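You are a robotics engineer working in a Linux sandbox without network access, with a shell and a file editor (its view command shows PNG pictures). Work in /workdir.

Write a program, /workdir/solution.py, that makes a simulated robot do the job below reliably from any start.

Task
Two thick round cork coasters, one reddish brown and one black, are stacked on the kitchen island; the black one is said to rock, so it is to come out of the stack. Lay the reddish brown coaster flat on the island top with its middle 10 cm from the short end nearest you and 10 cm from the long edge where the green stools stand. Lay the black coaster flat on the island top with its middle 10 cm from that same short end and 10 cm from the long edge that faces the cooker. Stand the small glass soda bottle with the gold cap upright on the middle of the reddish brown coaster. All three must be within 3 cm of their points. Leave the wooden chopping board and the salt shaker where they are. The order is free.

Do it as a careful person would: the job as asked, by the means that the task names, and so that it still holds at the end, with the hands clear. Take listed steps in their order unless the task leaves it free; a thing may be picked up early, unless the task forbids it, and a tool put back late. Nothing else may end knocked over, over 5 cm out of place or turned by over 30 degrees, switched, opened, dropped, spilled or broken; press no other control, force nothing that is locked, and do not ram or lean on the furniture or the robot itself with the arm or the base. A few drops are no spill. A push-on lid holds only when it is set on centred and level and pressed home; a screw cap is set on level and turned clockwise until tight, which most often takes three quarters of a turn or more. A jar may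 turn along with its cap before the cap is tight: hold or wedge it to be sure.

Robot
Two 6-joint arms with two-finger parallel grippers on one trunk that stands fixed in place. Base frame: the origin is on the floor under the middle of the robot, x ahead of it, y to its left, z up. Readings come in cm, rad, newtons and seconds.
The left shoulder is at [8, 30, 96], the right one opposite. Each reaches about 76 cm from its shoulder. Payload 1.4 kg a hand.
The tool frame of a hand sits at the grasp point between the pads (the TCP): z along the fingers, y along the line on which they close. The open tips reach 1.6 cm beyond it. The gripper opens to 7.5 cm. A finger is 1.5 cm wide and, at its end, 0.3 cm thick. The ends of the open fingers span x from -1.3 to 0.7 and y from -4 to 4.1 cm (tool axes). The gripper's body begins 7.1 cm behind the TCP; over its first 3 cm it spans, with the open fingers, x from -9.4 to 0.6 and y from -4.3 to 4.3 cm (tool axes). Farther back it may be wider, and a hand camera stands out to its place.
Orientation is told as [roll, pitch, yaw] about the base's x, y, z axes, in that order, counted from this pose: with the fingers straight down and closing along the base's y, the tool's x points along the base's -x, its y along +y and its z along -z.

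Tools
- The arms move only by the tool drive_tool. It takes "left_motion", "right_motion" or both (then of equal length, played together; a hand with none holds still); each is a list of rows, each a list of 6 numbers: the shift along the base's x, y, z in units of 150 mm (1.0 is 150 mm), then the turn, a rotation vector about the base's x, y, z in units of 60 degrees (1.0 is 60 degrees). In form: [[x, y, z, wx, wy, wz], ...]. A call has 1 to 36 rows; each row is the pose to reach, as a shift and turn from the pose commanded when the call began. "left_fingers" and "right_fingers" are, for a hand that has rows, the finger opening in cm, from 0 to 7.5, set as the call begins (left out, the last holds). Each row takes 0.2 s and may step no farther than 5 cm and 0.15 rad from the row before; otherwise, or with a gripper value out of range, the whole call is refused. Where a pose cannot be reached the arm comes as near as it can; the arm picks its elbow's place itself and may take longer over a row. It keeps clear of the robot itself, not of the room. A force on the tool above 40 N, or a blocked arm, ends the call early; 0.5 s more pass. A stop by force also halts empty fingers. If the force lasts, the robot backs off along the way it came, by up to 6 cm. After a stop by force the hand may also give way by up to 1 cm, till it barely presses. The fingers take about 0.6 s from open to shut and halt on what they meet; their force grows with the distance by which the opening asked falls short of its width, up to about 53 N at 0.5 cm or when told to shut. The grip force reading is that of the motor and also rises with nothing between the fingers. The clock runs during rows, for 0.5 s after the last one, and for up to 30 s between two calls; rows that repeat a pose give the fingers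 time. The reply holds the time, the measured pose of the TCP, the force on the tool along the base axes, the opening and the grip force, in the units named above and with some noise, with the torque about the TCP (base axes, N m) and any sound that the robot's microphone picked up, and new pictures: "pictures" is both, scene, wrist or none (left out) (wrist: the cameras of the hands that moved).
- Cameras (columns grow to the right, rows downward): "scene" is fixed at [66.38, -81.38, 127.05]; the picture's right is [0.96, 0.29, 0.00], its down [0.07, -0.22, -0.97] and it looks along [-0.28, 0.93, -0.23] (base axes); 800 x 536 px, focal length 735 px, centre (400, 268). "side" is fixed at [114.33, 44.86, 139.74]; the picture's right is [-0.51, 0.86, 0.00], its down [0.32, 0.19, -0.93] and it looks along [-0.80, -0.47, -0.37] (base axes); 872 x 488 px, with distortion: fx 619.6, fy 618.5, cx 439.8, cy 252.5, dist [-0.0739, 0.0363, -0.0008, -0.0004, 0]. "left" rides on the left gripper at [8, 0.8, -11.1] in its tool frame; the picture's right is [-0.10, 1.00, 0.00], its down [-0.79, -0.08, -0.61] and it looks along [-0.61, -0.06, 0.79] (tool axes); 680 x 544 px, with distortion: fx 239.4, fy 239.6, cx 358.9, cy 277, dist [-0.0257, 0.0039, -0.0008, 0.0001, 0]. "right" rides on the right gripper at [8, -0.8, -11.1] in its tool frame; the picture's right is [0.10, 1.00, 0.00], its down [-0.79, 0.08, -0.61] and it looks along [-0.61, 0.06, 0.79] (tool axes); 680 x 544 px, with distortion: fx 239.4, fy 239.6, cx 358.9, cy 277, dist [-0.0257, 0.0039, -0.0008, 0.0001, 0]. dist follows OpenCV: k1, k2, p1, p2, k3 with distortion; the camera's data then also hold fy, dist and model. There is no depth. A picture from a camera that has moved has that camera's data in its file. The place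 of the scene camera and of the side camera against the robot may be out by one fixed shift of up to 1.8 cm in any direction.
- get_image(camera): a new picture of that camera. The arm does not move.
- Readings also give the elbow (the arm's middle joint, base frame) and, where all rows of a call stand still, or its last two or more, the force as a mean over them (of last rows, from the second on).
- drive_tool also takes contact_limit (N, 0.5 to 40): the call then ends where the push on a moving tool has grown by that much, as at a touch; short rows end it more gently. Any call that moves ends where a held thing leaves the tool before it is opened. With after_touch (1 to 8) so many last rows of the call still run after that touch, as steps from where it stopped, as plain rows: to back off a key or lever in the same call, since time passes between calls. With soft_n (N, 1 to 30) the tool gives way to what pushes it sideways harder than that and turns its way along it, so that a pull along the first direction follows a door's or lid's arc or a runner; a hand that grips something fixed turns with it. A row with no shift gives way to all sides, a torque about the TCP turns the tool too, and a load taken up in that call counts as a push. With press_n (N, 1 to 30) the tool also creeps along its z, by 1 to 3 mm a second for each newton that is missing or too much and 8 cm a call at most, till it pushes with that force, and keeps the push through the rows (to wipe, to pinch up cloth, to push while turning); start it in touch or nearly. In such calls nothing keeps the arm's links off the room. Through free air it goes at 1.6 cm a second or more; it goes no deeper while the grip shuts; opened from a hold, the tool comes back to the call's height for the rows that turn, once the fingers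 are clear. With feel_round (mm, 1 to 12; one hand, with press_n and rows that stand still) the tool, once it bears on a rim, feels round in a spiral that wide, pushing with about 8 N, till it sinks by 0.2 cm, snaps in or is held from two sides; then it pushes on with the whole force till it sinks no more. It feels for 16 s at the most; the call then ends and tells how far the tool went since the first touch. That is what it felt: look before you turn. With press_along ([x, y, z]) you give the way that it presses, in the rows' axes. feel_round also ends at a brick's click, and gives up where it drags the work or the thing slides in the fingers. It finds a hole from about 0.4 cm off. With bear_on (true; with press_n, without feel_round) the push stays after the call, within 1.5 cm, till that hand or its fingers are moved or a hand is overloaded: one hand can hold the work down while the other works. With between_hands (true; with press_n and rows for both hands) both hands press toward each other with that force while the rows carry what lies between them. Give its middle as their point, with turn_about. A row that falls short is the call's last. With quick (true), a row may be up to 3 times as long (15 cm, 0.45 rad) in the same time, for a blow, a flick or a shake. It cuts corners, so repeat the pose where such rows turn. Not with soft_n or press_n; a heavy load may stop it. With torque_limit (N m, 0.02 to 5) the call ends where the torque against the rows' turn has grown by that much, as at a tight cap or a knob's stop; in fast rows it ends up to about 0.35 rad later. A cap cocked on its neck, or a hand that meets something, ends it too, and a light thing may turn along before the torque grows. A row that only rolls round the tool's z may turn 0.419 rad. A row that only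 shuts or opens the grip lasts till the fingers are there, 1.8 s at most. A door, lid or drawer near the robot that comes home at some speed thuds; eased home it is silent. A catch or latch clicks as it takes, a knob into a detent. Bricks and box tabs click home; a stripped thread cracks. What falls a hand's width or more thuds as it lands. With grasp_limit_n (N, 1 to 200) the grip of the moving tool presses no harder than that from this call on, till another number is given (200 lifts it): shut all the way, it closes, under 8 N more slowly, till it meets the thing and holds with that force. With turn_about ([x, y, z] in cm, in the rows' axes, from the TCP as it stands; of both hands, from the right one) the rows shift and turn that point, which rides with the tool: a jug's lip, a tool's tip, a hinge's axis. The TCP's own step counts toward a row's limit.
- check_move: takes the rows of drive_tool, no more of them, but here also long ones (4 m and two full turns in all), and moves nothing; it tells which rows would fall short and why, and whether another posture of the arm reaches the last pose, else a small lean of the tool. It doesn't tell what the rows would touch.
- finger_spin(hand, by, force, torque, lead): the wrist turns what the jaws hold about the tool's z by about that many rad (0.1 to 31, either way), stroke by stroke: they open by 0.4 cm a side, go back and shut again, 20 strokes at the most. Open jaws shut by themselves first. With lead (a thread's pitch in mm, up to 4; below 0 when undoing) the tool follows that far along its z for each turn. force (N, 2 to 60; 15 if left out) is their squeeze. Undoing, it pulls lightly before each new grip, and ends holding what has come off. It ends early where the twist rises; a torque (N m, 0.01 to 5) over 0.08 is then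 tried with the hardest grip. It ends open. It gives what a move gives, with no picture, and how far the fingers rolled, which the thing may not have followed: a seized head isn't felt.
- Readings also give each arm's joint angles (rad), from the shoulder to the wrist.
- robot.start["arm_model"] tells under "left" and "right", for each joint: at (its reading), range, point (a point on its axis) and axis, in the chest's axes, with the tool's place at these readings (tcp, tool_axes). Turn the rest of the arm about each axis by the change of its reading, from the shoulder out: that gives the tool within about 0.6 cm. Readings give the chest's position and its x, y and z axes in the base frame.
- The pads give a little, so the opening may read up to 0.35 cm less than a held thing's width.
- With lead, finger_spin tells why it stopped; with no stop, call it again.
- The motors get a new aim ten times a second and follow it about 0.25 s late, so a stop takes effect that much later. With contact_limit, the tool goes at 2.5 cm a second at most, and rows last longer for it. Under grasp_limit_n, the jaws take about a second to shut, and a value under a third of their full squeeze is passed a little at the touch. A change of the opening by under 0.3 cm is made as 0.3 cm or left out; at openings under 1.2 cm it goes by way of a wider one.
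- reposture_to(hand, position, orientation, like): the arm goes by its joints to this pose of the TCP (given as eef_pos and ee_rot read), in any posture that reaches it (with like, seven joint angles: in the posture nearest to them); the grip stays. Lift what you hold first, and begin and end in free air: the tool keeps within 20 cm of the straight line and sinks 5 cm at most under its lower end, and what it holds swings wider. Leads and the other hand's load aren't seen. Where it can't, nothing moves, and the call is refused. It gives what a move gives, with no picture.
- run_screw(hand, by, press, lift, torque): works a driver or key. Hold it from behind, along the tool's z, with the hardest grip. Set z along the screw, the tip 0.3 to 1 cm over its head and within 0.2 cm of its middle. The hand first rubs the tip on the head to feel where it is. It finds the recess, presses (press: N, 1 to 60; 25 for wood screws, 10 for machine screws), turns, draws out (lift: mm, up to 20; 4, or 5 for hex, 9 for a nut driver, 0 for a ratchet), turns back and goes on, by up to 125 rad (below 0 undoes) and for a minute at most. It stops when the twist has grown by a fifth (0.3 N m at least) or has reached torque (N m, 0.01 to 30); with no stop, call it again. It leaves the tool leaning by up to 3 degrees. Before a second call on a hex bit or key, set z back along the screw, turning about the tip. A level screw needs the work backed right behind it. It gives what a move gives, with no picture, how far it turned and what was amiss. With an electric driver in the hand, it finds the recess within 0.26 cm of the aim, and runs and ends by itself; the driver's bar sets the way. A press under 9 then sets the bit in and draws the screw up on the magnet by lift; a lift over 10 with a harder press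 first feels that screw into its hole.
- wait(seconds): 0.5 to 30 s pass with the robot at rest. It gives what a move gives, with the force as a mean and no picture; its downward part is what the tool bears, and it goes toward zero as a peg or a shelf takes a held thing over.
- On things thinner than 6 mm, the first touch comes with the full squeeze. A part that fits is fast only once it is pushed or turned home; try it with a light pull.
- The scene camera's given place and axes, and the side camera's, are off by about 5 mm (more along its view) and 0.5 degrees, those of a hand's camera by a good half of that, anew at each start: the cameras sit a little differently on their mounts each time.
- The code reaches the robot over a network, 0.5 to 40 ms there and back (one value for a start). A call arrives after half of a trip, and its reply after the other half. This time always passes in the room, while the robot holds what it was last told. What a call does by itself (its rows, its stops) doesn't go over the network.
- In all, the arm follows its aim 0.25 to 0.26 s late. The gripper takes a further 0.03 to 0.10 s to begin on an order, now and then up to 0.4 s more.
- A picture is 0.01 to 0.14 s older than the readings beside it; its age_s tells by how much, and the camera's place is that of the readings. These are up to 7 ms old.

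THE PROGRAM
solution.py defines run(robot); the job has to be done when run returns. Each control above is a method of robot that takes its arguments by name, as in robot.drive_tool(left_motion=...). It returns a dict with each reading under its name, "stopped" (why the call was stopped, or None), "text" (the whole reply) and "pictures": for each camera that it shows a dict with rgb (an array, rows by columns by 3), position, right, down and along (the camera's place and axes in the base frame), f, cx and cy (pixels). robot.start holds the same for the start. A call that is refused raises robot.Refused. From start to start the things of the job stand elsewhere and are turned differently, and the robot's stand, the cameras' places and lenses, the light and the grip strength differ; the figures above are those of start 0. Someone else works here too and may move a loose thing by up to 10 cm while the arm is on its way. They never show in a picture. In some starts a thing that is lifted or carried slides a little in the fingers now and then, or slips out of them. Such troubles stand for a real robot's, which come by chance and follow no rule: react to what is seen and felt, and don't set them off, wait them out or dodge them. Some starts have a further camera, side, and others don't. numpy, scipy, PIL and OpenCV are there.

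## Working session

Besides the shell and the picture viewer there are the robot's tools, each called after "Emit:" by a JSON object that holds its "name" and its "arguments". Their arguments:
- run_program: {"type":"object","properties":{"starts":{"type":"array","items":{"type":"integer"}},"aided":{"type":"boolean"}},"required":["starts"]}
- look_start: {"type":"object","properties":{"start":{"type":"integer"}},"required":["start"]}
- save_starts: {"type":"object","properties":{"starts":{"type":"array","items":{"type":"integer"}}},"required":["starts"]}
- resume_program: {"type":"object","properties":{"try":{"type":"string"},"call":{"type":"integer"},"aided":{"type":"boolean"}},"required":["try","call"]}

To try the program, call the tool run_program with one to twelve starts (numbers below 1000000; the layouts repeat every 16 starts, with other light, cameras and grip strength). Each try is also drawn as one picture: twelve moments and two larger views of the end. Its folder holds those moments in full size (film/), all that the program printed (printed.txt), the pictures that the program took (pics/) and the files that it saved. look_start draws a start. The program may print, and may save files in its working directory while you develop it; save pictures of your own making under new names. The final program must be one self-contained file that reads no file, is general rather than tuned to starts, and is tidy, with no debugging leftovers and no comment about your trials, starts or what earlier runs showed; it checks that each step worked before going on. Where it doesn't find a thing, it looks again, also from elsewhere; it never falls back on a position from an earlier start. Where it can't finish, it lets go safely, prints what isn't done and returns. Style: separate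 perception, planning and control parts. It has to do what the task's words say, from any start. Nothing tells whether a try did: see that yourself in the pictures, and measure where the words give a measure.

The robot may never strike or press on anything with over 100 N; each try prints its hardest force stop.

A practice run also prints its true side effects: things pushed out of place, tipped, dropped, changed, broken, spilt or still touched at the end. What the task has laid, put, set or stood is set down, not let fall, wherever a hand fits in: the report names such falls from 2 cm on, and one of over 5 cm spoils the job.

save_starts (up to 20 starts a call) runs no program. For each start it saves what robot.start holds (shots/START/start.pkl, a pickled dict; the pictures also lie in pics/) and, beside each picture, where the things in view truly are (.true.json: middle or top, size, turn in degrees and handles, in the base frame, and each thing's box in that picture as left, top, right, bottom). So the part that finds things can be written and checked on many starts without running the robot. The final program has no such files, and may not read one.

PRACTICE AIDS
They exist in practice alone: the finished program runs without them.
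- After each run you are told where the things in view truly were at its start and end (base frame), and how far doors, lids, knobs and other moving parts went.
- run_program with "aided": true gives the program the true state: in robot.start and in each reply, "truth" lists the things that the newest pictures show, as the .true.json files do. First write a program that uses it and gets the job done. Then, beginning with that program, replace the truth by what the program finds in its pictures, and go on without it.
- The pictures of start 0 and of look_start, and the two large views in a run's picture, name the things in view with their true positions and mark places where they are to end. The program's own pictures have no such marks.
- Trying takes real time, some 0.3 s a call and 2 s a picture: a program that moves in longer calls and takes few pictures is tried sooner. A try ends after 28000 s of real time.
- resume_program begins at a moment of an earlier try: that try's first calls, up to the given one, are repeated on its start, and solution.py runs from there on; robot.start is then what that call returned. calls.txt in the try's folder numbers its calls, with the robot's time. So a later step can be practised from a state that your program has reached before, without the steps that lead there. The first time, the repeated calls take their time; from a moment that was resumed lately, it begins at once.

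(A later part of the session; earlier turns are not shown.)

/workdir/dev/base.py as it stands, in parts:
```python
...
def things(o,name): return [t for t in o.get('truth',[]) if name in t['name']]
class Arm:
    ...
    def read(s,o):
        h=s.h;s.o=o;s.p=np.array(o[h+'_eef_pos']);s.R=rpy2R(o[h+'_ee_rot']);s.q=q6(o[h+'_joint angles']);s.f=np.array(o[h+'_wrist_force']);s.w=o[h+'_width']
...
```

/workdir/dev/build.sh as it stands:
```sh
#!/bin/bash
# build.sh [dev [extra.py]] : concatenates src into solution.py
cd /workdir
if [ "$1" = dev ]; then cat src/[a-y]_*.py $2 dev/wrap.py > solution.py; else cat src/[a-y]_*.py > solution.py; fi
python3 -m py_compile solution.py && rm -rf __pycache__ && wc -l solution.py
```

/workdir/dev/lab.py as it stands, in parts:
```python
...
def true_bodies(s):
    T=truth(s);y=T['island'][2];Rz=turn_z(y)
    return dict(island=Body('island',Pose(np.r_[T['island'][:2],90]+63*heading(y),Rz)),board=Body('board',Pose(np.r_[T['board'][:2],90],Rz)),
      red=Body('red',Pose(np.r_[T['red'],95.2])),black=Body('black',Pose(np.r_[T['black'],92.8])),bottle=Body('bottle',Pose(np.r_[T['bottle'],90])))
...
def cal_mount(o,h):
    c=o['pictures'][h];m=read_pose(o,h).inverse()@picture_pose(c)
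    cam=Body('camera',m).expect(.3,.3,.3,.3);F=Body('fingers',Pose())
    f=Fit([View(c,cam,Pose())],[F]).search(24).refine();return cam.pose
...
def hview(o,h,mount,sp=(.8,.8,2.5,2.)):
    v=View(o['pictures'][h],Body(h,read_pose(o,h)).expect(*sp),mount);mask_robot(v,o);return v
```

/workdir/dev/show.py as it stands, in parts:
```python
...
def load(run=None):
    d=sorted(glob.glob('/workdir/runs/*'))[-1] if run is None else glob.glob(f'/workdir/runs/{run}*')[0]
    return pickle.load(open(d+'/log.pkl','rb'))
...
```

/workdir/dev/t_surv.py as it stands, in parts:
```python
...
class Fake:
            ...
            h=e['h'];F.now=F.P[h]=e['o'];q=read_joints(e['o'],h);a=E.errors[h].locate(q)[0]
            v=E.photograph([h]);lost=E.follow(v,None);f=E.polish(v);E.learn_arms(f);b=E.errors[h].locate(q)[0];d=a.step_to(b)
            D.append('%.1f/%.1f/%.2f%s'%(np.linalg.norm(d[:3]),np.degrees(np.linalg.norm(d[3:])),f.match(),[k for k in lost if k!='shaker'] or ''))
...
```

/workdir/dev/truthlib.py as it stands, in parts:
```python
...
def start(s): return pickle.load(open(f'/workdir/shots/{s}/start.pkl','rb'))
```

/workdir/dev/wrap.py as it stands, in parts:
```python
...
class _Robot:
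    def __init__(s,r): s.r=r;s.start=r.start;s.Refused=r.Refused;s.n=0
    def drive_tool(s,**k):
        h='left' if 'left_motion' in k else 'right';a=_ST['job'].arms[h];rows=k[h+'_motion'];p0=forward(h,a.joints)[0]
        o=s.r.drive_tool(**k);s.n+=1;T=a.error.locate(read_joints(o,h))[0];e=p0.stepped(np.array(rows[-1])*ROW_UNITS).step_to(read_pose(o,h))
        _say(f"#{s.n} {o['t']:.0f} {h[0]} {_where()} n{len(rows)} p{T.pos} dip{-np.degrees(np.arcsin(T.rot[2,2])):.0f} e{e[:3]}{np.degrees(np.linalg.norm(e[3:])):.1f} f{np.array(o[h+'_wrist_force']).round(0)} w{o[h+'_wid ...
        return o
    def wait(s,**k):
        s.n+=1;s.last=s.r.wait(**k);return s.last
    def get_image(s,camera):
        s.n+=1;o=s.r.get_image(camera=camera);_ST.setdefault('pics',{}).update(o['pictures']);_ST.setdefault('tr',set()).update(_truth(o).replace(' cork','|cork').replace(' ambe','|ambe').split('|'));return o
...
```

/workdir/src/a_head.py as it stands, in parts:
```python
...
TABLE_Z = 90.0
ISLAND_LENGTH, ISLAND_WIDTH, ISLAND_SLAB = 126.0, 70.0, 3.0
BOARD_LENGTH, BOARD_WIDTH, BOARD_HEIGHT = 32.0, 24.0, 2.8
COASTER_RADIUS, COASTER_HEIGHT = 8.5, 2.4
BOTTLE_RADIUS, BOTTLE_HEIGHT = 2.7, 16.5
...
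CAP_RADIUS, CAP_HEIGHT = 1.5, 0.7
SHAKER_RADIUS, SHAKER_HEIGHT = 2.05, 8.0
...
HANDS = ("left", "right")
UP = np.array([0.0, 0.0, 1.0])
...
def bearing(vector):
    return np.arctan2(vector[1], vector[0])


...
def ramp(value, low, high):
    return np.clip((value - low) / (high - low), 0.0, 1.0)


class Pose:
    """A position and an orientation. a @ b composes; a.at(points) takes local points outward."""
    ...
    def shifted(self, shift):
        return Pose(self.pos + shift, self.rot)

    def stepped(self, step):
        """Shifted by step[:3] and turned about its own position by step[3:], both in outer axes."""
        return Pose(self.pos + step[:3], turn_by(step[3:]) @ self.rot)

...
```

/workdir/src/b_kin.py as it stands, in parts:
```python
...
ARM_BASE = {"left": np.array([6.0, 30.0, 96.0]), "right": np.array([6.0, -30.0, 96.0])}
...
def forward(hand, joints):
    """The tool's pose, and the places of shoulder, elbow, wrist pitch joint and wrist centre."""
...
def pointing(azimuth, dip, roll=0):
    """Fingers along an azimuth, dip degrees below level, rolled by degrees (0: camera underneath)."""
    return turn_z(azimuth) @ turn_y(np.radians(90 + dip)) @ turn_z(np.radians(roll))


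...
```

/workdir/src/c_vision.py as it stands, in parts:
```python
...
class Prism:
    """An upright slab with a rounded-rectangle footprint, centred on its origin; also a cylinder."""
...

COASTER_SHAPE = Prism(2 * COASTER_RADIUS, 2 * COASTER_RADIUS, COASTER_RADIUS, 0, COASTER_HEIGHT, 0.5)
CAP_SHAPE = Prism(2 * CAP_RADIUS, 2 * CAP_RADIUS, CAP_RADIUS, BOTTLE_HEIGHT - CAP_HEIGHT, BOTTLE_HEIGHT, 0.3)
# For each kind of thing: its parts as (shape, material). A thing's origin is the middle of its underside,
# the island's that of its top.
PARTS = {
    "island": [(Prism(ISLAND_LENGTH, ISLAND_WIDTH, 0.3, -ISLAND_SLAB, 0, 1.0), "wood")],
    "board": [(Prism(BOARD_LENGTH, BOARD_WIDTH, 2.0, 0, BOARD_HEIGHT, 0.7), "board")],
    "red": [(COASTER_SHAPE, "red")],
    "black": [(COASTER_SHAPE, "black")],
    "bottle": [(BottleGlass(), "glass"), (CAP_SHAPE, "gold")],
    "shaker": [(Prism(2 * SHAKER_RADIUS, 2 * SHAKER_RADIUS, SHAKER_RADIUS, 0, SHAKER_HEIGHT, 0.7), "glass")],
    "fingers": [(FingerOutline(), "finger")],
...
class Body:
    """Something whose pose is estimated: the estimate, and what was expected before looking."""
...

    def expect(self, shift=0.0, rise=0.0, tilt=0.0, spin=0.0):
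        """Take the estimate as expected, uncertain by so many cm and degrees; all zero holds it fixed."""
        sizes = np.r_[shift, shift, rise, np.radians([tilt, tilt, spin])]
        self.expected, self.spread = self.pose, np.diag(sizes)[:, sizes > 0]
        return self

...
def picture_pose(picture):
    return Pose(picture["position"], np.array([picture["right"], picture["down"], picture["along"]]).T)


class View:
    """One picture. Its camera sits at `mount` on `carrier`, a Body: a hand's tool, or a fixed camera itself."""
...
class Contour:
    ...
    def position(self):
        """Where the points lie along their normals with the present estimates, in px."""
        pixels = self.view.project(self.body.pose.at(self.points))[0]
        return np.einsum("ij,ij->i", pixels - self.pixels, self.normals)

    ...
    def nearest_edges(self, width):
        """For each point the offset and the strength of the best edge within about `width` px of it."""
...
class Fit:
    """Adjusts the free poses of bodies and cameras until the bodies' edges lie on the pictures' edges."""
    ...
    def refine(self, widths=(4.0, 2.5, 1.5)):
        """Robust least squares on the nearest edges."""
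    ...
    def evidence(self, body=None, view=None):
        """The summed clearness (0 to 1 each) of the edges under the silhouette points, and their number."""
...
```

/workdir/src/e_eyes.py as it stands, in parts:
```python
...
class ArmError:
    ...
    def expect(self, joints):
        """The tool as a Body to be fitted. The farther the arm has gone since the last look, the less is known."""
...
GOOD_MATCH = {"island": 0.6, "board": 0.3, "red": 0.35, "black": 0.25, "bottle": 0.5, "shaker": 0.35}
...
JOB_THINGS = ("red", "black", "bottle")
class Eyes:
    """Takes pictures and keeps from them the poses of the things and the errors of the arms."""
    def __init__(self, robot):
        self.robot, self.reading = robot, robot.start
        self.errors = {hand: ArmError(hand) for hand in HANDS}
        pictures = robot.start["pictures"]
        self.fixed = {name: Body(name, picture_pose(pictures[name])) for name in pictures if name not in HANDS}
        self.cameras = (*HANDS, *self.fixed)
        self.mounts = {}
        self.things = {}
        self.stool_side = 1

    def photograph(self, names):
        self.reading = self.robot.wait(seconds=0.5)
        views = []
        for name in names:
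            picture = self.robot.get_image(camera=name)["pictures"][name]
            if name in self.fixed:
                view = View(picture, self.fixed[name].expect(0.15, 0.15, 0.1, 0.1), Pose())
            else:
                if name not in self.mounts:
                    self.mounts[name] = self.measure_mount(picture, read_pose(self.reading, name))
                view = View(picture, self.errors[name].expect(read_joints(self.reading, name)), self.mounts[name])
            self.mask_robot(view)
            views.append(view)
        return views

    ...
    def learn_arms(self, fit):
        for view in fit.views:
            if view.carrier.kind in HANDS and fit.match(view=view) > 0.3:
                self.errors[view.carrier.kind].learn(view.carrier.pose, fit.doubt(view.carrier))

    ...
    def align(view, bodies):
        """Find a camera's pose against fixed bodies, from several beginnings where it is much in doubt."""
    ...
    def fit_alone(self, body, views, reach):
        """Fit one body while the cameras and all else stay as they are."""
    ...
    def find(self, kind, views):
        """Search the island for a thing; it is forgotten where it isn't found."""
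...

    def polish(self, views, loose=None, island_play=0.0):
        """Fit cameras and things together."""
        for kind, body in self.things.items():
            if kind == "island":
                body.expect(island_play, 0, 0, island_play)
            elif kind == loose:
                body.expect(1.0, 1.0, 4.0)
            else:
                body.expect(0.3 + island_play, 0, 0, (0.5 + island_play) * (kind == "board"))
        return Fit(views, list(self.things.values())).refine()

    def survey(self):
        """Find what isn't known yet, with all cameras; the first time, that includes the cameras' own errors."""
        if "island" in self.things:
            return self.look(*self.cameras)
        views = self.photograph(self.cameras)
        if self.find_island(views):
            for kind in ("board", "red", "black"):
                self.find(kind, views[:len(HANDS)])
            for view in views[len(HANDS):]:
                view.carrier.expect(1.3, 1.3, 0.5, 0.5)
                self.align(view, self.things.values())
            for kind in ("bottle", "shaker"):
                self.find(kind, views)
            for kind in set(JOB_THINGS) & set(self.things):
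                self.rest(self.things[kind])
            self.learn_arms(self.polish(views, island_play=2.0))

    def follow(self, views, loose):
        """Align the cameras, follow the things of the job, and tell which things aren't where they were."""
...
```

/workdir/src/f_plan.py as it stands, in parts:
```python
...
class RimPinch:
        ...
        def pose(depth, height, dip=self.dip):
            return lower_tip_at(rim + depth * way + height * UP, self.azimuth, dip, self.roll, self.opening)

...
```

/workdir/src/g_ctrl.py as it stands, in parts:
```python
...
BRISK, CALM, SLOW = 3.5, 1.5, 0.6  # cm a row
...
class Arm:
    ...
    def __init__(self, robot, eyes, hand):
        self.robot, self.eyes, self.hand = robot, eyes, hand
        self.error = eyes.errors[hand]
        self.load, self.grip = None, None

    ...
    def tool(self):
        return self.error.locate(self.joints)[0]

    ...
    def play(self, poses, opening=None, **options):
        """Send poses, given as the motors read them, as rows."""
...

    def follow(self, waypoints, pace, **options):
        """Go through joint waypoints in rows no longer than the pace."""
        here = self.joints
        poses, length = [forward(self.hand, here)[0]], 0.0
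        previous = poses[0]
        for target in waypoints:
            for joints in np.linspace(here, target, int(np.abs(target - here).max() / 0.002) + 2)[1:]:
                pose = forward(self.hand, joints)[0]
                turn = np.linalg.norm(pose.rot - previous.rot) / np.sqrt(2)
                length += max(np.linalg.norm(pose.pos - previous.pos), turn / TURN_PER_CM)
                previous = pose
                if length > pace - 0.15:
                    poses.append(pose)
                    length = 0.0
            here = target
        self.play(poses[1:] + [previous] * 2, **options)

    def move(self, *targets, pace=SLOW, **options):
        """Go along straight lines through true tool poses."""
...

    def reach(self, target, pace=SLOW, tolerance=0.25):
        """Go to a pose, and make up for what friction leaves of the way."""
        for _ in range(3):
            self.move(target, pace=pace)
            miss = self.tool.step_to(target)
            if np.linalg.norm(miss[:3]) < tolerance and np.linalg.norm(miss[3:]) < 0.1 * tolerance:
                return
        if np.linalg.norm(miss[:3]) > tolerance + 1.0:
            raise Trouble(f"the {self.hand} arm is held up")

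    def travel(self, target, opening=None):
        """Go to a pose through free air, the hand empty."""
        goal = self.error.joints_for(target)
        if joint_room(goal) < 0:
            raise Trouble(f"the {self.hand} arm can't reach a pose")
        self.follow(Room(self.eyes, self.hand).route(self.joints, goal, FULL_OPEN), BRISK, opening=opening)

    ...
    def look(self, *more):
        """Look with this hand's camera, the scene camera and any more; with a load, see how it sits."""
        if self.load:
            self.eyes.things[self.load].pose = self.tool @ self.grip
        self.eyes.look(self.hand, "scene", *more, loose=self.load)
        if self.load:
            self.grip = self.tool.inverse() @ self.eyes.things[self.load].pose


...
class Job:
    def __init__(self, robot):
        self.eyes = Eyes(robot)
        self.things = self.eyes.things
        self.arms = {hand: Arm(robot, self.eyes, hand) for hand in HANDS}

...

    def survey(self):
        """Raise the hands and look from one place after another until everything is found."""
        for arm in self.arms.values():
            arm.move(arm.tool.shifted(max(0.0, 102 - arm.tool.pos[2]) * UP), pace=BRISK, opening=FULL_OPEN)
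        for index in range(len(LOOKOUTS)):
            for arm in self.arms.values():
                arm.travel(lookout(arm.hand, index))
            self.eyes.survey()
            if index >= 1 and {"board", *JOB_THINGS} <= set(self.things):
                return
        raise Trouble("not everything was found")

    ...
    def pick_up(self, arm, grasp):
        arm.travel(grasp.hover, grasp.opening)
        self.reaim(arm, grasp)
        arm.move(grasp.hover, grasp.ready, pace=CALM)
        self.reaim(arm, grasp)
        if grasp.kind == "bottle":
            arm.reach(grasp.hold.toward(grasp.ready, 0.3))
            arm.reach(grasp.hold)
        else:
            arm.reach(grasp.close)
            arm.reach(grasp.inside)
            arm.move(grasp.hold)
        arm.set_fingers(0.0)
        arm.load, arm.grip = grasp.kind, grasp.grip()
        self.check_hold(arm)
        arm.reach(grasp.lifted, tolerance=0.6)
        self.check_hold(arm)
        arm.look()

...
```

```bash
cd /workdir
cut -c1-260 runs/007_start1/log.txt
```

```text
#1 2 l move<survey n6 p[ 30.6  30.  101.6] dip89 e[ 0.  -0.1 -0.4]0.6 f[-1. -0. -2.] w7.51 
#2 4 r move<survey n6 p[ 31.7 -30.3 101.5] dip87 e[ 1.  -0.  -0.5]1.9 f[-0. -1. -4.] w7.51 
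#3 6 l travel<survey n7 p[ 33.   25.2 116.9] dip53 e[-0.   0.2 -0.1]0.9 f[ 0.  0. -2.] w7.51 
#4 8 r travel<survey n7 p[ 32.6 -25.1 117.4] dip53 e[-0.4 -0.1  0.3]1.8 f[ 0.  0. -2.] w7.51 
L0 left:0.73(0.8,3.1) right:0.83(3.1,10.2) scene:0.74 side:0.69 | red[57.  -1.  95.2]t0m0.91 black[58.  -2.7 92.8]t0m0.74 bottle[77.8 29.  90. ]t0m0.62 | TRUE ambe[78.1, 28.8, 98.2]t0 cork[57.6, -0.7, 96.4]t0 cork[58.6, -2.4, 94.0]t0
#10 18 l travel<survey n4 p[ 33.1  29.9 123.2] dip41 e[ 0.1 -0.1  0.3]1.4 f[-1. -1. -3.] w7.51 
#11 20 r travel<survey n5 p[ 32.4 -29.9 123. ] dip43 e[-0.6  0.1 -0.1]1.8 f[ 1. -0. -1.] w7.51 
L1 left:0.67(0.3,0.5) right:0.79(0.7,0.4) scene:0.74 side:0.66 | red[57.  -1.1 95.2]t0m0.89 black[58.  -2.8 92.8]t0m0.74 bottle[77.9 28.8 90. ]t0m0.56 | TRUE ambe[78.1, 28.8, 98.2]t0 cork[57.6, -0.7, 96.4]t0 cork[58.6, -2.4, 94.0]t0
PLAN red [47.4 24.2 90. ] {'hand': 'left', 'azimuth': -45.0, 'roll': -90.0, 'dip': 5.0, 'depth': 1.8}
#17 27 l travel<pick_up<transfer n14 p[ 46.7   9.4 104.6] dip4 e[0.2 0.  0.7]1.3 f[0. 0. 2.] w5.2 
L2 left:0.76(0.5,0.8) scene:0.75 | red[57.1 -1.2 95.2]t0m0.89 black[58.1 -3.  92.8]t0m0.74 bottle[77.9 28.7 90. ]t0m0.70 | TRUE ambe[78.1, 28.8, 98.2]t0 cork[57.6, -0.7, 96.4]t0 cork[58.6, -2.4, 94.0]t0
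#21 31 l move<pick_up<transfer n7 p[47.3  8.3 96.9] dip5 e[-0.3 -0.  -0.1]0.8 f[ 0. -0.  2.] w5.2 
L3 left:0.69(0.3,0.1) scene:0.76 | red[57.1 -1.2 95.2]t0m0.77 black[58.1 -3.  92.8]t0m0.71 bottle[78.  28.6 90. ]t0m0.70 | TRUE ambe[78.1, 28.8, 98.2]t0 cork[57.6, -0.7, 96.4]t0 cork[58.6, -2.4, 94.0]t0
#25 34 l move<reach<pick_up<transfer n7 p[49.3  6.3 97.1] dip5 e[-0.2  0.1 -0. ]0.2 f[-4.  2.  1.] w5.2 
#26 36 l move<reach<pick_up<transfer n8 p[51.5  4.4 97.1] dip5 e[ 0.  0. -0.]0.2 f[-3.  2.  1.] w5.2 
#27 38 l move<pick_up<transfer n3 p[51.5  4.3 96.8] dip6 e[ 0.   0.  -0.9]0.8 f[-1.  2. -2.] w5.2 
#28 39 l set_fingers<pick_up<transfer n4 p[51.8  4.3 97.5] dip5 e[0.2 0.  0.6]0.9 f[-0.  0. -3.] w2.35 
#29 41 l move<reach<pick_up<transfer n5 p[51.4  4.5 97.8] dip5 e[ 0.  -0.1 -1.5]2.9 f[ 3. -1. -5.] w2.35 
#30 42 l move<reach<pick_up<transfer n5 p[51.3  4.4 99.2] dip3 e[-0.  -0.1 -0.2]0.6 f[ 4. -2. -3.] w2.35 
L4 left:0.70(0.2,0.3) scene:0.77 | red[57.1 -1.3 97.4]t2m0.75 black[58.4 -3.1 92.8]t0m0.82 bottle[78.1 28.6 90. ]t0m0.71 | TRUE ambe[78.1, 28.8, 98.2]t0 cork[57.5, -0.9, 98.6]t1 cork[58.9, -2.6, 94.0]t0
#34 49 l move<transfer n22 p[41.8 29.5 97.7] dip10 e[-0.  -0.2  1.3]2.2 f[-3. -3. -0.] w2.35 
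L5 left:0.67(0.5,0.5) scene:0.79 | red[48.  23.2 95.4]t8m0.71 black[58.5 -3.3 92.8]t0m0.85 bottle[78.1 28.5 90. ]t0m0.70 | TRUE ambe[78.1, 28.8, 98.2]t0 cork[48.4, 23.5, 96.5]t9 cork[58.9, -2.6, 94.0]t0
#38 53 l move<reach<transfer n8 p[41.8 30.5 95.6] dip12 e[0.1 0.1 0.2]0.3 f[-2. -2.  1.] w2.35 
#39 55 l move<transfer n5 p[42.  30.6 94.6] dip12 e[0.2 0.2 0.4]1.2 f[-1. -1.  2.] w2.35 
#40 56 l move<transfer n3 p[41.8 30.5 94.5] dip12 e[0.1 0.2 0.1]0.8 f[2. 1. 2.] w2.35 
#41 57 l set_fingers<transfer n4 p[41.7 30.4 94.4] dip12 e[-0.2 -0.2 -0.2]0.7 f[0. 1. 1.] w4.62 
#42 62 l move<reach<transfer n21 p[42.  29.5 93.3] dip31 e[-0.3 -0.3 -0.2]1.6 f[-1. -1. -1.] w4.62 
#43 63 l move<reach<transfer n3 p[42.1 29.7 93.3] dip33 e[-0.1 -0.1 -0.2]0.9 f[-0. -1. -2.] w4.62 
#44 66 l move<transfer n9 p[40.  32.5 93.3] dip33 e[ 0.2  0.2 -0.1]0.9 f[ 2.  0. -0.] w4.62 
#45 67 l move<transfer n6 p[39.7 32.3 99. ] dip33 e[-0.  -0.  -0.4]0.6 f[-1. -0. -3.] w4.62 
#46 70 l travel n11 p[ 33.4  30.3 123.4] dip42 e[0.4 0.2 0.4]1.1 f[-0.  0. -3.] w7.51 
L6 left:0.70(0.8,0.5) right:0.74(0.1,0.2) scene:0.78 side:0.70 | red[47.4 24.4 90. ]t0m0.87 black[58.4 -3.3 92.8]t0m0.80 bottle[78.1 28.6 90. ]t0m0.59 | TRUE ambe[78.1, 28.8, 98.2]t0 cork[47.8, 24.6, 91.2]t0 cork[58.9, -2.6, 94.0]t0
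PLAN black [ 46.7 -25.8  90. ] {'hand': 'right', 'azimuth': 0.0, 'roll': -90.0, 'dip': 17.0, 'depth': 2.4}
#52 78 r travel<pick_up<transfer n16 p[ 44.3  -3.2 102.4] dip17 e[ 0.1 -0.   0.6]1.0 f[-1.  0.  2.] w5.2 
L7 right:0.83(2.2,2.8) scene:0.80 | red[47.5 24.2 90. ]t0m0.90 black[58.5 -3.3 92.8]t0m0.91 bottle[78.2 28.5 90. ]t0m0.75 | TRUE ambe[78.1, 28.8, 98.2]t0 cork[47.8, 24.6, 91.2]t0 cork[58.9, -2.6, 94.0]t0
#56 82 r move<pick_up<transfer n9 p[45.5 -3.3 94.9] dip17 e[-0.3  0.1  0. ]0.2 f[-1.  1.  1.] w5.2 
L8 right:0.69(0.4,0.6) scene:0.79 | red[47.5 24.1 90. ]t0m0.93 black[58.6 -3.4 92.8]t0m0.83 bottle[78.2 28.4 90. ]t0m0.71 | TRUE ambe[78.1, 28.8, 98.2]t0 cork[47.8, 24.6, 91.2]t0 cork[58.9, -2.6, 94.0]t0
#60 86 r move<reach<pick_up<transfer n7 p[48.4 -3.6 94.6] dip17 e[-0.1 -0.2 -0.3]0.4 f[-3. -4.  1.] w5.2 
#61 87 r move<reach<pick_up<transfer n2 p[48.5 -3.4 94.9] dip17 e[-0. -0.  0.]0.3 f[-3. -3.  0.] w5.2 
#62 89 r move<reach<pick_up<transfer n8 p[51.7 -3.4 94.9] dip17 e[-0.   0.1  0.1]0.3 f[-4. -3.  0.] w5.2 
#63 91 r move<pick_up<transfer n8 p[51.5 -3.2 95.2] dip12 e[ 0.1  0.2 -0.2]1.8 f[-3. -0.  1.] w5.2 
#64 93 r set_fingers<pick_up<transfer n4 p[51.7 -3.1 96.5] dip9 e[ 0.1 -0.   1.3]3.4 f[-1. -0.  2.] w2.35 
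#65 95 r move<reach<pick_up<transfer n8 p[51.1 -3.6 95.8] dip4 e[ 0.2 -0.1 -1.1]2.8 f[ 0. -1.  1.] w2.35 
#66 96 r move<reach<pick_up<transfer n4 p[51.  -3.7 96.3] dip3 e[ 0.  -0.2 -0.7]1.6 f[-1. -3.  0.] w2.35 
#67 98 r move<reach<pick_up<transfer n3 p[50.9 -3.6 96.6] dip2 e[-0.1 -0.1 -0.4]0.8 f[-0. -2. -2.] w2.35 
L9 right:0.61(0.7,0.8) scene:0.77 | red[47.5 24.1 90. ]t0m0.94 black[58.4 -3.9 94.2]t4m0.74 bottle[78.3 28.4 90. ]t0m0.68 | TRUE ambe[78.1, 28.8, 98.2]t0 cork[47.8, 24.6, 91.2]t0 cork[58.9, -3.3, 95.5]t3
#71 104 r move<transfer n18 p[ 40.2 -22.9  96.6] dip11 e[-0.1  0.4  0.4]0.6 f[ 2.  3. -2.] w2.35 
L10 right:0.64(0.6,1.4) scene:0.75 | red[47.5 24.2 90. ]t0m0.93 black[ 46.6 -25.   93.9]t11m0.42 bottle[78.3 28.3 90. ]t0m0.69 | TRUE ambe[78.1, 28.8, 98.2]t0 cork[47.8, 24.6, 91.2]t0 cork[47.9, -24.1, 95.3]t11
#75 106 r move<reach<transfer n4 p[ 40.7 -23.   95.5] dip12 e[-0.1 -0.   0.3]0.9 f[-2. -1.  0.] w2.35 
#76 108 r move<transfer n5 p[ 40.8 -22.9  94.1] dip12 e[0.1 0.  0.1]0.3 f[-1.  2. -0.] w2.35 
#77 109 r move<transfer n2 p[ 40.8 -23.1  94. ] dip12 e[ 0.  -0.  -0.2]0.3 f[-1.  1. -1.] w2.35 
#78 110 r set_fingers<transfer n4 p[ 40.7 -23.1  94.1] dip12 e[-0. -0.  0.]0.1 f[ 0.  2. -1.] w4.66 
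#79 115 r move<reach<transfer n19 p[ 41.2 -23.6  93.2] dip32 e[-0.3 -0.3 -0.4]1.1 f[-0. -0. -3.] w4.66 
#80 116 r move<reach<transfer n3 p[ 41.4 -23.3  93.5] dip32 e[-0.  0.  0.]0.3 f[ 0.  1. -3.] w4.66 
#81 119 r move<transfer n13 p[ 37.1 -21.1  93.9] dip32 e[0.5 0.3 0.5]0.9 f[ 3.  3. -0.] w4.62 
#82 121 r move<transfer n6 p[ 36.2 -21.7  99.1] dip32 e[-0.3 -0.2 -0.4]0.3 f[ 1. -0. -3.] w4.62 
#83 124 r travel n11 p[ 33.4 -30.  123.4] dip42 e[0.3 0.  0.5]1.2 f[ 0.  2. -3.] w7.51 
L11 left:0.71(0.2,0.3) right:0.73(1.7,0.7) scene:0.81 side:0.69 | red[47.4 24.4 90. ]t0m0.90 black[ 47.7 -25.8  90. ]t0m0.75 bottle[78.3 28.4 90. ]t0m0.61 | TRUE ambe[78.1, 28.8, 98.2]t0 cork[47.8, 24.6, 91.2]t0 cork[48.4, -24.8, 91.2]t0
PLAN bottle [47.4 24.4 92.4] {'hand': 'left', 'azimuth': -20.0, 'dip': 10.0}
#89 131 l travel<pick_up<transfer n13 p[ 67.6  32.4 107.8] dip10 e[-0.4  0.2  0.9]1.5 f[-1.  0.  2.] w7.51 
L12 left:0.62(1.3,0.8) scene:0.83 | red[47.4 24.2 90. ]t0m0.93 black[ 47.7 -26.   90. ]t0m0.89 bottle[78.3 28.3 90. ]t0m0.65 | TRUE ambe[78.1, 28.8, 98.2]t0 cork[47.8, 24.6, 91.2]t0 cork[48.4, -24.8, 91.2]t0
#93 134 l move<pick_up<transfer n6 p[ 72.5  30.  103.6] dip10 e[-0.1 -0.3 -0.3]1.3 f[-7. -0. -1.] w7.51 
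L13 left:0.53(0.2,0.2) scene:0.83 | red[47.5 24.2 90. ]t0m0.92 black[ 47.8 -26.1  90. ]t0m0.93 bottle[78.4 28.2 90. ]t0m0.63 | TRUE ambe[78.1, 28.8, 98.2]t0 cork[47.8, 24.6, 91.2]t0 cork[48.4, -24.8, 91.2]t0
#97 139 l move<reach<pick_up<transfer n11 p[ 76.7  28.7 103.9] dip10 e[ 0.1 -0.   0.1]0.3 f[-9. -0. -2.] w7.51 
#98 140 l move<reach<pick_up<transfer n5 p[ 78.4  28.3 103.9] dip10 e[0.  0.1 0.1]0.4 f[-10.  -1.  -1.] w7.51 
#99 142 l set_fingers<pick_up<transfer n4 p[ 78.4  28.3 103.9] dip10 e[ 0.  -0.1  0. ]0.0 f[-2.  0.  1.] w2.89 
#100 144 l move<reach<pick_up<transfer n6 p[ 78.2  28.4 104. ] dip10 e[ 0.6 -0.1 -1.6]0.6 f[ 6.  2. -1.] w2.89 
#101 145 l move<reach<pick_up<transfer n5 p[ 77.4  28.4 104.2] dip12 e[-0.1  0.  -1.5]2.3 f[17.  2.  1.] w2.89 
#102 147 l move<reach<pick_up<transfer n4 p[ 77.2  28.5 104.1] dip13 e[-0.3  0.  -1.4]3.0 f[-1. -0. -4.] w2.89 
L14 left:0.51(0.5,0.2) scene:0.85 | red[47.5 24.2 90. ]t0m0.90 black[ 47.8 -26.1  90. ]t0m0.89 bottle[77.2 27.7 90.1]t3m0.60 | TRUE ambe[76.9, 28.7, 98.3]t1 cork[47.8, 24.6, 91.2]t0 cork[48.4, -24.8, 91.2]t0
#106 154 l move<transfer n25 p[ 47.1  24.  108.5] dip14 e[-0.1 -0.1  0.8]1.1 f[ 4.  1. -2.] w2.89 
L15 left:0.63(0.5,0.5) scene:0.82 | red[47.5 24.2 90. ]t0m0.92 black[ 47.9 -26.1  90. ]t0m0.75 bottle[46.9 24.2 96.2]t6m0.55 | TRUE ambe[46.9, 24.7, 103.2]t2 cork[47.8, 24.6, 91.2]t0 cork[48.4, -24.8, 91.2]t0
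#110 158 l move<reach<transfer n8 p[ 46.3  25.  106.4] dip8 e[ 0.  -0.   0.4]0.6 f[ 4. -1. -1.] w2.89 
#111 160 l move<transfer n5 p[ 46.1  24.9 106.4] dip5 e[-0.1 -0.1  1.7]3.2 f[-0. -1.  1.] w2.89 
#112 161 l set_fingers<transfer n4 p[ 46.3  25.  107.2] dip3 e[0.2 0.  0.8]2.0 f[ 0. -1.  1.] w7.51 
#113 164 l move<transfer n13 p[ 41.9  26.6 105.3] dip7 e[ 0.4 -0.1  0.3]0.6 f[ 3. -1.  1.] w7.51 
#114 166 l move<transfer n6 p[ 39.4  27.4 110.3] dip8 e[-0.2  0.1 -0.7]0.9 f[ 2. -1. -3.] w7.51 
#115 168 l travel n6 p[ 33.   29.9 123.5] dip41 e[ 0.  -0.1  0.5]1.0 f[-1. -0. -4.] w7.51 
L16 left:0.71(0.3,0.8) right:0.79(0.7,0.3) scene:0.80 side:0.70 | red[47.5 24.4 90. ]t0m0.84 black[ 47.7 -25.9  90. ]t0m0.82 bottle[47.  24.6 92.4]t0m0.62 | TRUE ambe[47.3, 25.1, 100.7]t0 cork[47.8, 24.6, 91.2]t0 cork[48.4, -24.8, 91.2]t0
real 413
```

```bash
cd /workdir && grep -n -A22 "PLAN bottle" runs/007_start0/log.txt | cut -c1-260; wc -l src/*
```

```text
59:PLAN bottle [48.3 18.9 92.4] {'hand': 'left', 'azimuth': -35.0, 'dip': 10.0}
60-#89 126 l travel<pick_up<transfer n13 p[ 65.9  19.6 107.7] dip10 e[0.1 0.5 0.9]1.1 f[-0.  1.  2.] w7.51 
61-L12 left:0.66(0.8,0.5) scene:0.77 | red[48.3 19.  90. ]t0m0.97 black[ 48.2 -31.6  90. ]t0m0.99 bottle[75. 13. 90.]t0m0.61 | TRUE ambe[74.5, 13.6, 98.2]t0 cork[47.8, -30.8, 91.2]t0 cork[48.1, 19.2, 91.2]t0
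62-#93 129 l move<pick_up<transfer n6 p[ 69.7  16.2 103.3] dip10 e[-0.4 -0.2 -0.5]0.9 f[-7.  1. -1.] w7.51 
63-L13 left:0.69(0.5,0.1) scene:0.76 | red[48.3 18.8 90. ]t0m0.97 black[ 48.2 -31.6  90. ]t0m0.99 bottle[75.  13.3 90. ]t0m0.62 | TRUE ambe[74.5, 13.6, 98.2]t0 cork[47.8, -30.8, 91.2]t0 cork[48.1, 19.2, 91.2]t0
64-#97 134 l move<reach<pick_up<transfer n10 p[ 73.6  14.3 104.3] dip9 e[0.1 0.  0.4]0.8 f[-8.  2. -2.] w7.51 
65-#98 135 l move<reach<pick_up<transfer n3 p[ 73.6  14.2 104. ] dip10 e[ 0.1 -0.   0.2]0.3 f[-5.  1.  0.] w7.51 
66-#99 136 l move<reach<pick_up<transfer n5 p[ 75.   13.3 103.5] dip10 e[-0.   0.1 -0.3]0.4 f[-8.  2. -2.] w7.51 
67-#100 137 l move<reach<pick_up<transfer n2 p[ 75.1  13.3 103.8] dip10 e[ 0.1  0.  -0. ]0.4 f[-6.  1. -2.] w7.51 
68-#101 139 l set_fingers<pick_up<transfer n4 p[ 75.1  13.3 103.5] dip10 e[ 0.  -0.  -0.4]0.2 f[-6.  1. -1.] w2.86 
69-#102 141 l move<reach<pick_up<transfer n6 p[ 74.8  13.6 103.5] dip11 e[ 0.4 -0.2 -2.1]1.4 f[ 5. -1.  1.] w2.86 
70-#103 142 l move<reach<pick_up<transfer n6 p[ 74.2  13.7 103.6] dip13 e[-0.2  0.  -1.9]3.1 f[ 8. -2. -0.] w2.86 
71-#104 144 l move<reach<pick_up<transfer n5 p[ 73.9  13.7 103.9] dip13 e[-0.5 -0.1 -1.8]3.8 f[ 2. -0. -3.] w2.86 
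72-TROUBLE the left arm is held up
73-Traceback (most recent call last):
74-  File "solution.py", line 1516, in run
75-    try: _run(_ST['robot'])
76-         ~~~~^^^^^^^^^^^^^^
77-  File "solution.py", line 1465, in run
78-    Job(robot).run()
79-    ~~~~~~~~~~~~~~^^
80-  File "solution.py", line 1459, in run
81-    self.transfer(grasp, self.goal(kind))
  116 src/a_head.py
   92 src/b_kin.py
  404 src/c_vision.py
  106 src/d_find.py
  249 src/e_eyes.py
  278 src/f_plan.py
  220 src/g_ctrl.py
 1465 total
```

```bash
cd /workdir/dev && cat > t_dim.py <<'E'
from t_surv import *
cv2.setNumThreads(1)
out=pickle.load(open('cal.pkl','rb'));i=0;D=[]
for s in (0,1,3,5,6,7,8,9,11,13):
    L=pickle.load(open(f'../runs/006_start{s}/log.pkl','rb'));B=true_bodies(s)
    M={e['h']:cal_mount(e['o'],e['h']) for e in L if e['tag']=='survey'}
    E=Eyes(Fake(s));V=E.photograph(E.fixed)
    for v in V: v.carrier.expect(1.3,1.3,.5,.5);E.align(v,list(B.values()))
    for e in L:
        h=e['h'];o=e['o']
        if h not in o['pictures']: continue
        d=out[i]['d'];i+=1
        if e['tag']=='survey' or i%3==0:
            v=hview(o,h,M[h]);v.carrier.pose=v.carrier.pose.stepped(d);v.carrier.expect(2,2,3,3);V.append(v)
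    D+=[(v,v.carrier.pose,B,B['island'].pose) for v in V]
P=dict(W=70,slab=3,near=0,far=0,dy=0,top=0,bl=32,bw=24,bc=2,bh=2.8,R=8.5,cl=0,ch=2.4)
def ev(P):
    PARTS['island']=[(Prism(126-P['near']+P['far'],P['W'],.3,-P['slab'],P['top'],1.),'wood')]
    PARTS['board']=[(Prism(P['bl'],P['bw'],P['bc'],0,P['bh'],.7),'board')]
    C=Prism(2*P['R'],2*P['R'],P['R'],P['cl'],P['ch'],.5);PARTS['red']=[(C,'red')];PARTS['black']=[(C,'black')]
    T=N=0
    for v,p,B,I in D:
        v.carrier.pose=p;B['island'].pose=I@Pose([(P['near']+P['far'])/2,P['dy'],0])
        f=Fit([v],list(B.values())).refine((2.5,1.5))
        for c in f.contours:
            t,s=c.nearest_edges(1.5);T+=np.sum(ramp(s,.2,.6)*np.exp(-.5*((t-c.position())/.8)**2));N+=len(t)
    return T/N
best=ev(P);print(best)
for rnd in range(2):
  for k in P:
    st={'far':1,'bc':.5,'R':.08,'cl':.1,'ch':.1,'top':.1,'bh':.15}.get(k,.25)
    for sg in (1,-1):
        moved=False
        while True:
            Q={**P,k:P[k]+sg*st};e=ev(Q)
            if e<=best+2e-4: break
            best,P,moved=e,Q,True
        if moved: break
  print(round(best,4),{k:round(v,2) for k,v in P.items()},flush=True)
E
time OMP_NUM_THREADS=1 python3 t_dim.py
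```

```text
0.5740526758290776
0.6642 {'W': 70.5, 'slab': 3, 'near': -0.5, 'far': 1, 'dy': 0, 'top': 0.2, 'bl': 31.5, 'bw': 23.5, 'bc': 1.5, 'bh': 2.8, 'R': 8.42, 'cl': 0, 'ch': 2.4}
0.6669 {'W': 70.75, 'slab': 2.75, 'near': -0.5, 'far': 1, 'dy': 0, 'top': 0.2, 'bl': 31.5, 'bw': 23.5, 'bc': 1.5, 'bh': 2.8, 'R': 8.42, 'cl': 0, 'ch': 2.4}
real	3m50.869s
user	3m49.297s
sys	0m0.744s
```

```bash
cd /workdir && python3 - <<'E'
p='src/c_vision.py';s=open(p).read()
s=s.replace("COASTER_SHAPE = Prism(2 * COASTER_RADIUS, 2 * COASTER_RADIUS, COASTER_RADIUS, 0, COASTER_HEIGHT, 0.5)\nCAP_SHAPE = Prism(2 * CAP_RADIUS, 2 * CAP_RADIUS, CAP_RADIUS, BOTTLE_HEIGHT - CAP_HEIGHT, BOTTLE_HEIGHT, 0.3)\n",
'''def cylinder(radius, low, high, spacing):
    return Prism(2 * radius, 2 * radius, radius, low, high, spacing)


COASTER_SHAPE = cylinder(COASTER_RADIUS - 0.08, 0, COASTER_HEIGHT, 0.5)
''')
s=s.replace("CAP_SHAPE, ","cylinder(CAP_RADIUS, BOTTLE_HEIGHT - CAP_HEIGHT, BOTTLE_HEIGHT, 0.3), ")
s=s.replace("Prism(2 * SHAKER_RADIUS, 2 * SHAKER_RADIUS, SHAKER_RADIUS, 0, SHAKER_HEIGHT, 0.7)","cylinder(SHAKER_RADIUS, 0, SHAKER_HEIGHT, 0.7)")
s=s.replace("Prism(ISLAND_LENGTH, ISLAND_WIDTH, 0.3, -ISLAND_SLAB, 0, 1.0)","Prism(ISLAND_LENGTH + 1.0, ISLAND_WIDTH + 0.6, 0.3, -ISLAND_SLAB, 0.15, 1.0)")
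s=s.replace("Prism(BOARD_LENGTH, BOARD_WIDTH, 2.0, 0, BOARD_HEIGHT, 0.7)","Prism(BOARD_LENGTH - 0.5, BOARD_WIDTH - 0.5, 1.5, 0, BOARD_HEIGHT, 0.7)")
s=s.replace("# the island's that of its top.","# the island's that of its top. The outlines allow for how rounded edges look in a picture.")
s=s.replace('''    def expect(self, shift=0.0, rise=0.0, tilt=0.0, spin=0.0):
        """Take the estimate as expected, uncertain by so many cm and degrees; all zero holds it fixed."""
        sizes = np.r_[shift, shift, rise, np.radians([tilt, tilt, spin])]
        self.expected, self.spread = self.pose, np.diag(sizes)[:, sizes > 0]
''','''    def expect(self, shift=0.0, rise=0.0, tilt=0.0, spin=0.0, pivot=None):
        """Take the estimate as expected, uncertain by so many cm and degrees; all zero holds it fixed."""
        sizes = np.r_[shift, shift, rise, np.radians([tilt, tilt, spin])]
        self.expected, self.spread = self.pose, np.diag(sizes)[:, sizes > 0]
        if pivot is not None:
            self.spread[:3] += np.cross(self.spread[3:].T, self.pos - pivot).T
''')
open(p,'w').write(s)
p='src/a_head.py';s=open(p).read()
s=s.replace("126.0, 70.0, 3.0","126.0, 70.0, 2.8")
open(p,'w').write(s)

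p='src/e_eyes.py';s=open(p).read()
s=s.replace("self.fixed = {name: Body(name, picture_pose(pictures[name])) for name","self.fixed = {name: picture_pose(pictures[name]) for name")
s=s.replace("View(picture, self.fixed[name].expect(0.15, 0.15, 0.1, 0.1), Pose())","View(picture, Body(name, self.fixed[name]).expect(0.15, 0.15, 0.1, 0.1), Pose())")
s=s.replace('''            self.learn_arms(self.polish(views, island_play=2.0))
''','''            self.learn_arms(self.polish(views, island_play=2.0))
            self.fixed = {view.carrier.kind: view.carrier.pose for view in views[len(HANDS):]}
''')
a=s.index("    def polish(");b=s.index("    def survey(")
s=s[:a]+'''    def loosen(self, body, times=1.0):
        """Expect a thing where it was: give or take a little, or as it may give in the fingers that hold it."""
        if body.kind not in self.held:
            return body.expect(0.3 * times, 0, 0, 0.5 * times * (body.kind == "board"))
        shift, rise = (0.15, 0.3) if body.kind == "bottle" else (0.5, 0.15)
        return body.expect(shift * times, rise * times, 2.0 * np.sqrt(times), pivot=self.held[body.kind])

    def polish(self, views, play=1.0):
        """Fit cameras and things together."""
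        for kind, body in self.things.items():
            if kind != "island":
                self.loosen(body, play)
        return Fit(views, list(self.things.values())).refine()

'''+s[b:]
s=s.replace('''            self.learn_arms(self.polish(views, island_play=2.0))
''','''            self.things["island"].expect(3.0, 0, 0, 3.0)
            self.learn_arms(self.polish(views, play=6.0))
            self.things["island"].expect()
''')
a=s.index("    def follow(")
s=s[:a]+'''    def follow(self, views):
        """Align the cameras, follow the things, and tell which of them aren't where they were."""
        for view in views:
            self.align(view, [body for body in self.things.values() if body.kind not in self.held])
        lost = [kind for kind in SUPPORTS if kind not in self.things]
        for kind in (kind for kind in ("board", *JOB_THINGS) if kind in self.things):
            body = self.things[kind]
            for times, reach in ((1, 10), (5, 30)):
                total, count = self.fit_alone(self.loosen(body, times), views, reach).evidence()
                if total >= GOOD_MATCH[kind] * max(count, 12):
                    break
                body.pose = body.expected
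            else:
                if count >= 12 and kind not in self.held:
                    lost.append(kind)
        return lost

    def look(self, *cameras):
        """Bring all estimates up to date; what is missed is searched for with all cameras."""
        views = self.photograph(cameras)
        lost = self.follow(views)
        if set(lost) & set(JOB_THINGS) and len(views) < len(self.cameras):
            views += self.photograph([name for name in self.cameras if name not in cameras])
            lost = self.follow(views)
        if len(views) == len(self.cameras):
            for kind in (kind for kind in SUPPORTS if kind in lost):
                self.find(kind, views)
        self.learn_arms(self.polish(views))


'''
s=s.replace("        self.things = {}\n","        self.things = {}\n        self.held = {}  # for a thing in a hand: the point at which it is held\n")
open(p,'w').write(s)

p='src/g_ctrl.py';s=open(p).read()
s=s.replace('''        if self.load:
            self.eyes.things[self.load].pose = self.tool @ self.grip
        self.eyes.look(self.hand, "scene", *more, loose=self.load)
''','''        self.eyes.held = {}
        if self.load:
            self.eyes.things[self.load].pose = self.tool @ self.grip
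            self.eyes.held[self.load] = self.tool.pos
        self.eyes.look(self.hand, "scene", *more)
        self.eyes.held = {}
''').replace("        self.eyes.held = {}\n        if self.load:\n            self.eyes.things","        if self.load:\n            self.eyes.things")
s=s.replace('''    def reach(self, target, pace=SLOW, tolerance=0.25):
        """Go to a pose, and make up for what friction leaves of the way."""
        for _ in range(3):''','''    def reach(self, target, pace=SLOW, tolerance=0.25, tries=3):
        """Go to a pose, and make up for what friction and weight leave of the way."""
        for _ in range(tries):''')
s=s.replace("arm.reach(grasp.lifted, tolerance=0.6)","arm.reach(grasp.lifted, tolerance=0.7, tries=7)")
open(p,'w').write(s)

p='dev/wrap.py';s=open(p).read()
s=s.replace("def __init__(s,r): s.r=r;s.start=r.start;s.Refused=r.Refused;s.n=0","""def __init__(s,r):
        s.r=r;s.start=r.start;s.Refused=r.Refused;s.n=0
        if 'left' not in r.start['pictures'] or 'right' not in r.start['pictures'] or 'scene' not in r.start['pictures']:
            s.start=dict(r.wait(seconds=.5));s.start['pictures']={}
            for c in('scene','side'):
                try: s.start['pictures'].update(r.get_image(camera=c)['pictures'])
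                except r.Refused: pass""")
open(p,'w').write(s)
p='dev/t_surv.py';s=open(p).read()
s=s.replace("E.follow(v,None)","E.follow(v)")
open(p,'w').write(s)
E
cat > dev/x_drag.py <<'E'


def run(robot):
    J=Job(robot);J.survey();E=J.eyes
    for kind,hand,vec,dip,mode in (('black','right',[8,0,0],55,'n'),('black','right',[-8,3,0],55,'d'),('black','right',[0,6,0],65,'n'),('red','left',[7,-4,0],55,'d')):
        A=J.arms[hand];c=J.things[kind].pos+2.4*UP;az=bearing(c-ARM_BASE[hand]);R=pointing(az,dip)
        P=lambda p:Pose(p-R@[0,0,1.7],R)
        A.travel(P(c+7*UP),0.);A.look();c=J.things[kind].pos+2.4*UP
        A.reach(P(c+.6*UP))
        if mode=='n':
            A.move(P(c),press_n=5,press_along=[0,0,-1]);A.play([forward(hand,A.joints)[0]]*8,press_n=5,press_along=[0,0,-1])
            A.move(A.tool.shifted(vec),press_n=5,press_along=[0,0,-1])
        else:
            A.move(P(c-1.8*UP));A.move(A.tool.shifted(vec))
        A.look()
        A.reach(A.tool.shifted(6*UP),tolerance=1)
        A.look()
E
dev/build.sh dev dev/x_drag.py; sed -n 80,90p runs/007_start1/calls.txt | cut -c1-150; cd dev; python3 t_surv.py 0 1 5 13
```

```text
1557 solution.py
80 116.0 s drive_tool
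81 119.2 s drive_tool
82 120.9 s drive_tool
83 123.8 s drive_tool
84 124.9 s wait
85 124.9 s get_image
86 125.0 s get_image
87 125.0 s get_image
88 125.1 s get_image
89 130.7 s drive_tool
90 131.8 s wait
0 1 9.2    island:[ 0.6 -0.1  0. ] board:[-0.  -0.2  0. ] red:[-0.1 -0.1 -0. ] black:[-0.1 -0.1 -0. ] bottle:[ 0.1 -0.2  0. ] shaker:[44.  0.  0.]
    3.4 0.3/0.7/0.80['black'] 0.4/0.5/0.98 0.4/0.8/0.84 0.5/0.6/0.85 0.2/0.4/0.87 0.4/0.8/0.89 0.3/0.5/0.90 0.2/0.7/0.91 0.5/0.3/0.87 0.4/0.3/0.88
    island:[ 0.6 -0.1  0. ] board:[-0.1 -0.1  0. ] red:[-0.2 -0.2 -0. ] black:[-0.1 -0.3 -0. ] bottle:[ 0.2 -0.1  0. ] shaker:[44.  0.  0.]
1 1 7.7    island:[-0.6 -0.1  0. ] board:[-0.1 -0.   0. ] red:[-0. -0.  0.] black:[-0.  -0.1  0. ] bottle:[0.  0.2 0. ] shaker:[56.  1.  0.]
    3.6 0.2/0.4/0.85 0.1/0.3/0.89 0.5/0.6/0.80 0.1/0.6/0.76 0.4/1.0/0.76 0.8/0.6/0.92 0.5/0.5/0.84 0.2/0.3/0.84 0.7/0.4/0.87 0.4/0.4/0.84
    island:[-0.6 -0.1  0. ] board:[-0.3 -0.   0. ] red:[-0.3 -0.3  0. ] black:[-0.3 -0.3  0. ] bottle:[-0.2  0.2  0. ] shaker:[56.  1.  0.]
5 1 7.6    island:[-0.4 -0.6  0. ] board:[ 0.1 -0.1  0. ] red:[-0.1  0.1 -0. ] black:[-0.1  0.1 -0. ] bottle:[0.1 0.2 0. ] shaker:[57.  1.  0.]
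    3.7 0.3/0.2/0.81['black'] 0.7/1.4/0.92 0.6/0.4/0.82 0.4/0.5/0.86 0.1/0.2/0.83 0.6/0.9/0.79 0.2/0.6/0.80 0.3/0.3/0.88 0.4/0.9/0.82 0.4/0.7/0.85
    island:[-0.4 -0.6  0. ] board:[-0.1  0.1  0. ] red:[-0.2 -0.  -0. ] black:[ 0.1  0.1 -0. ] bottle:[0.1 0.7 0. ] shaker:[57.  1.  0.]
13 1 7.9    island:[-0.5 -0.2  0. ] board:[-0.1 -0.   0. ] red:[-0.1 -0.1 -0. ] black:[-0.1  0.  -0. ] bottle:[-0.1  0.   0. ] shaker:[55.  1.  0.]
    3.1 0.4/0.6/0.81 0.2/0.1/0.84 0.1/0.3/0.67 0.1/0.6/0.88 0.4/0.7/0.68 0.3/1.2/0.80 0.1/0.2/0.98 0.4/0.4/0.96 0.4/0.5/0.82 0.3/0.1/0.86
    island:[-0.5 -0.2  0. ] board:[ 0.1 -0.   0. ] red:[-0.1 -0.1 -0. ] black:[-0.  -0.1 -0. ] bottle:[0.5 0.1 0. ] shaker:[55.  1.  0.]
```

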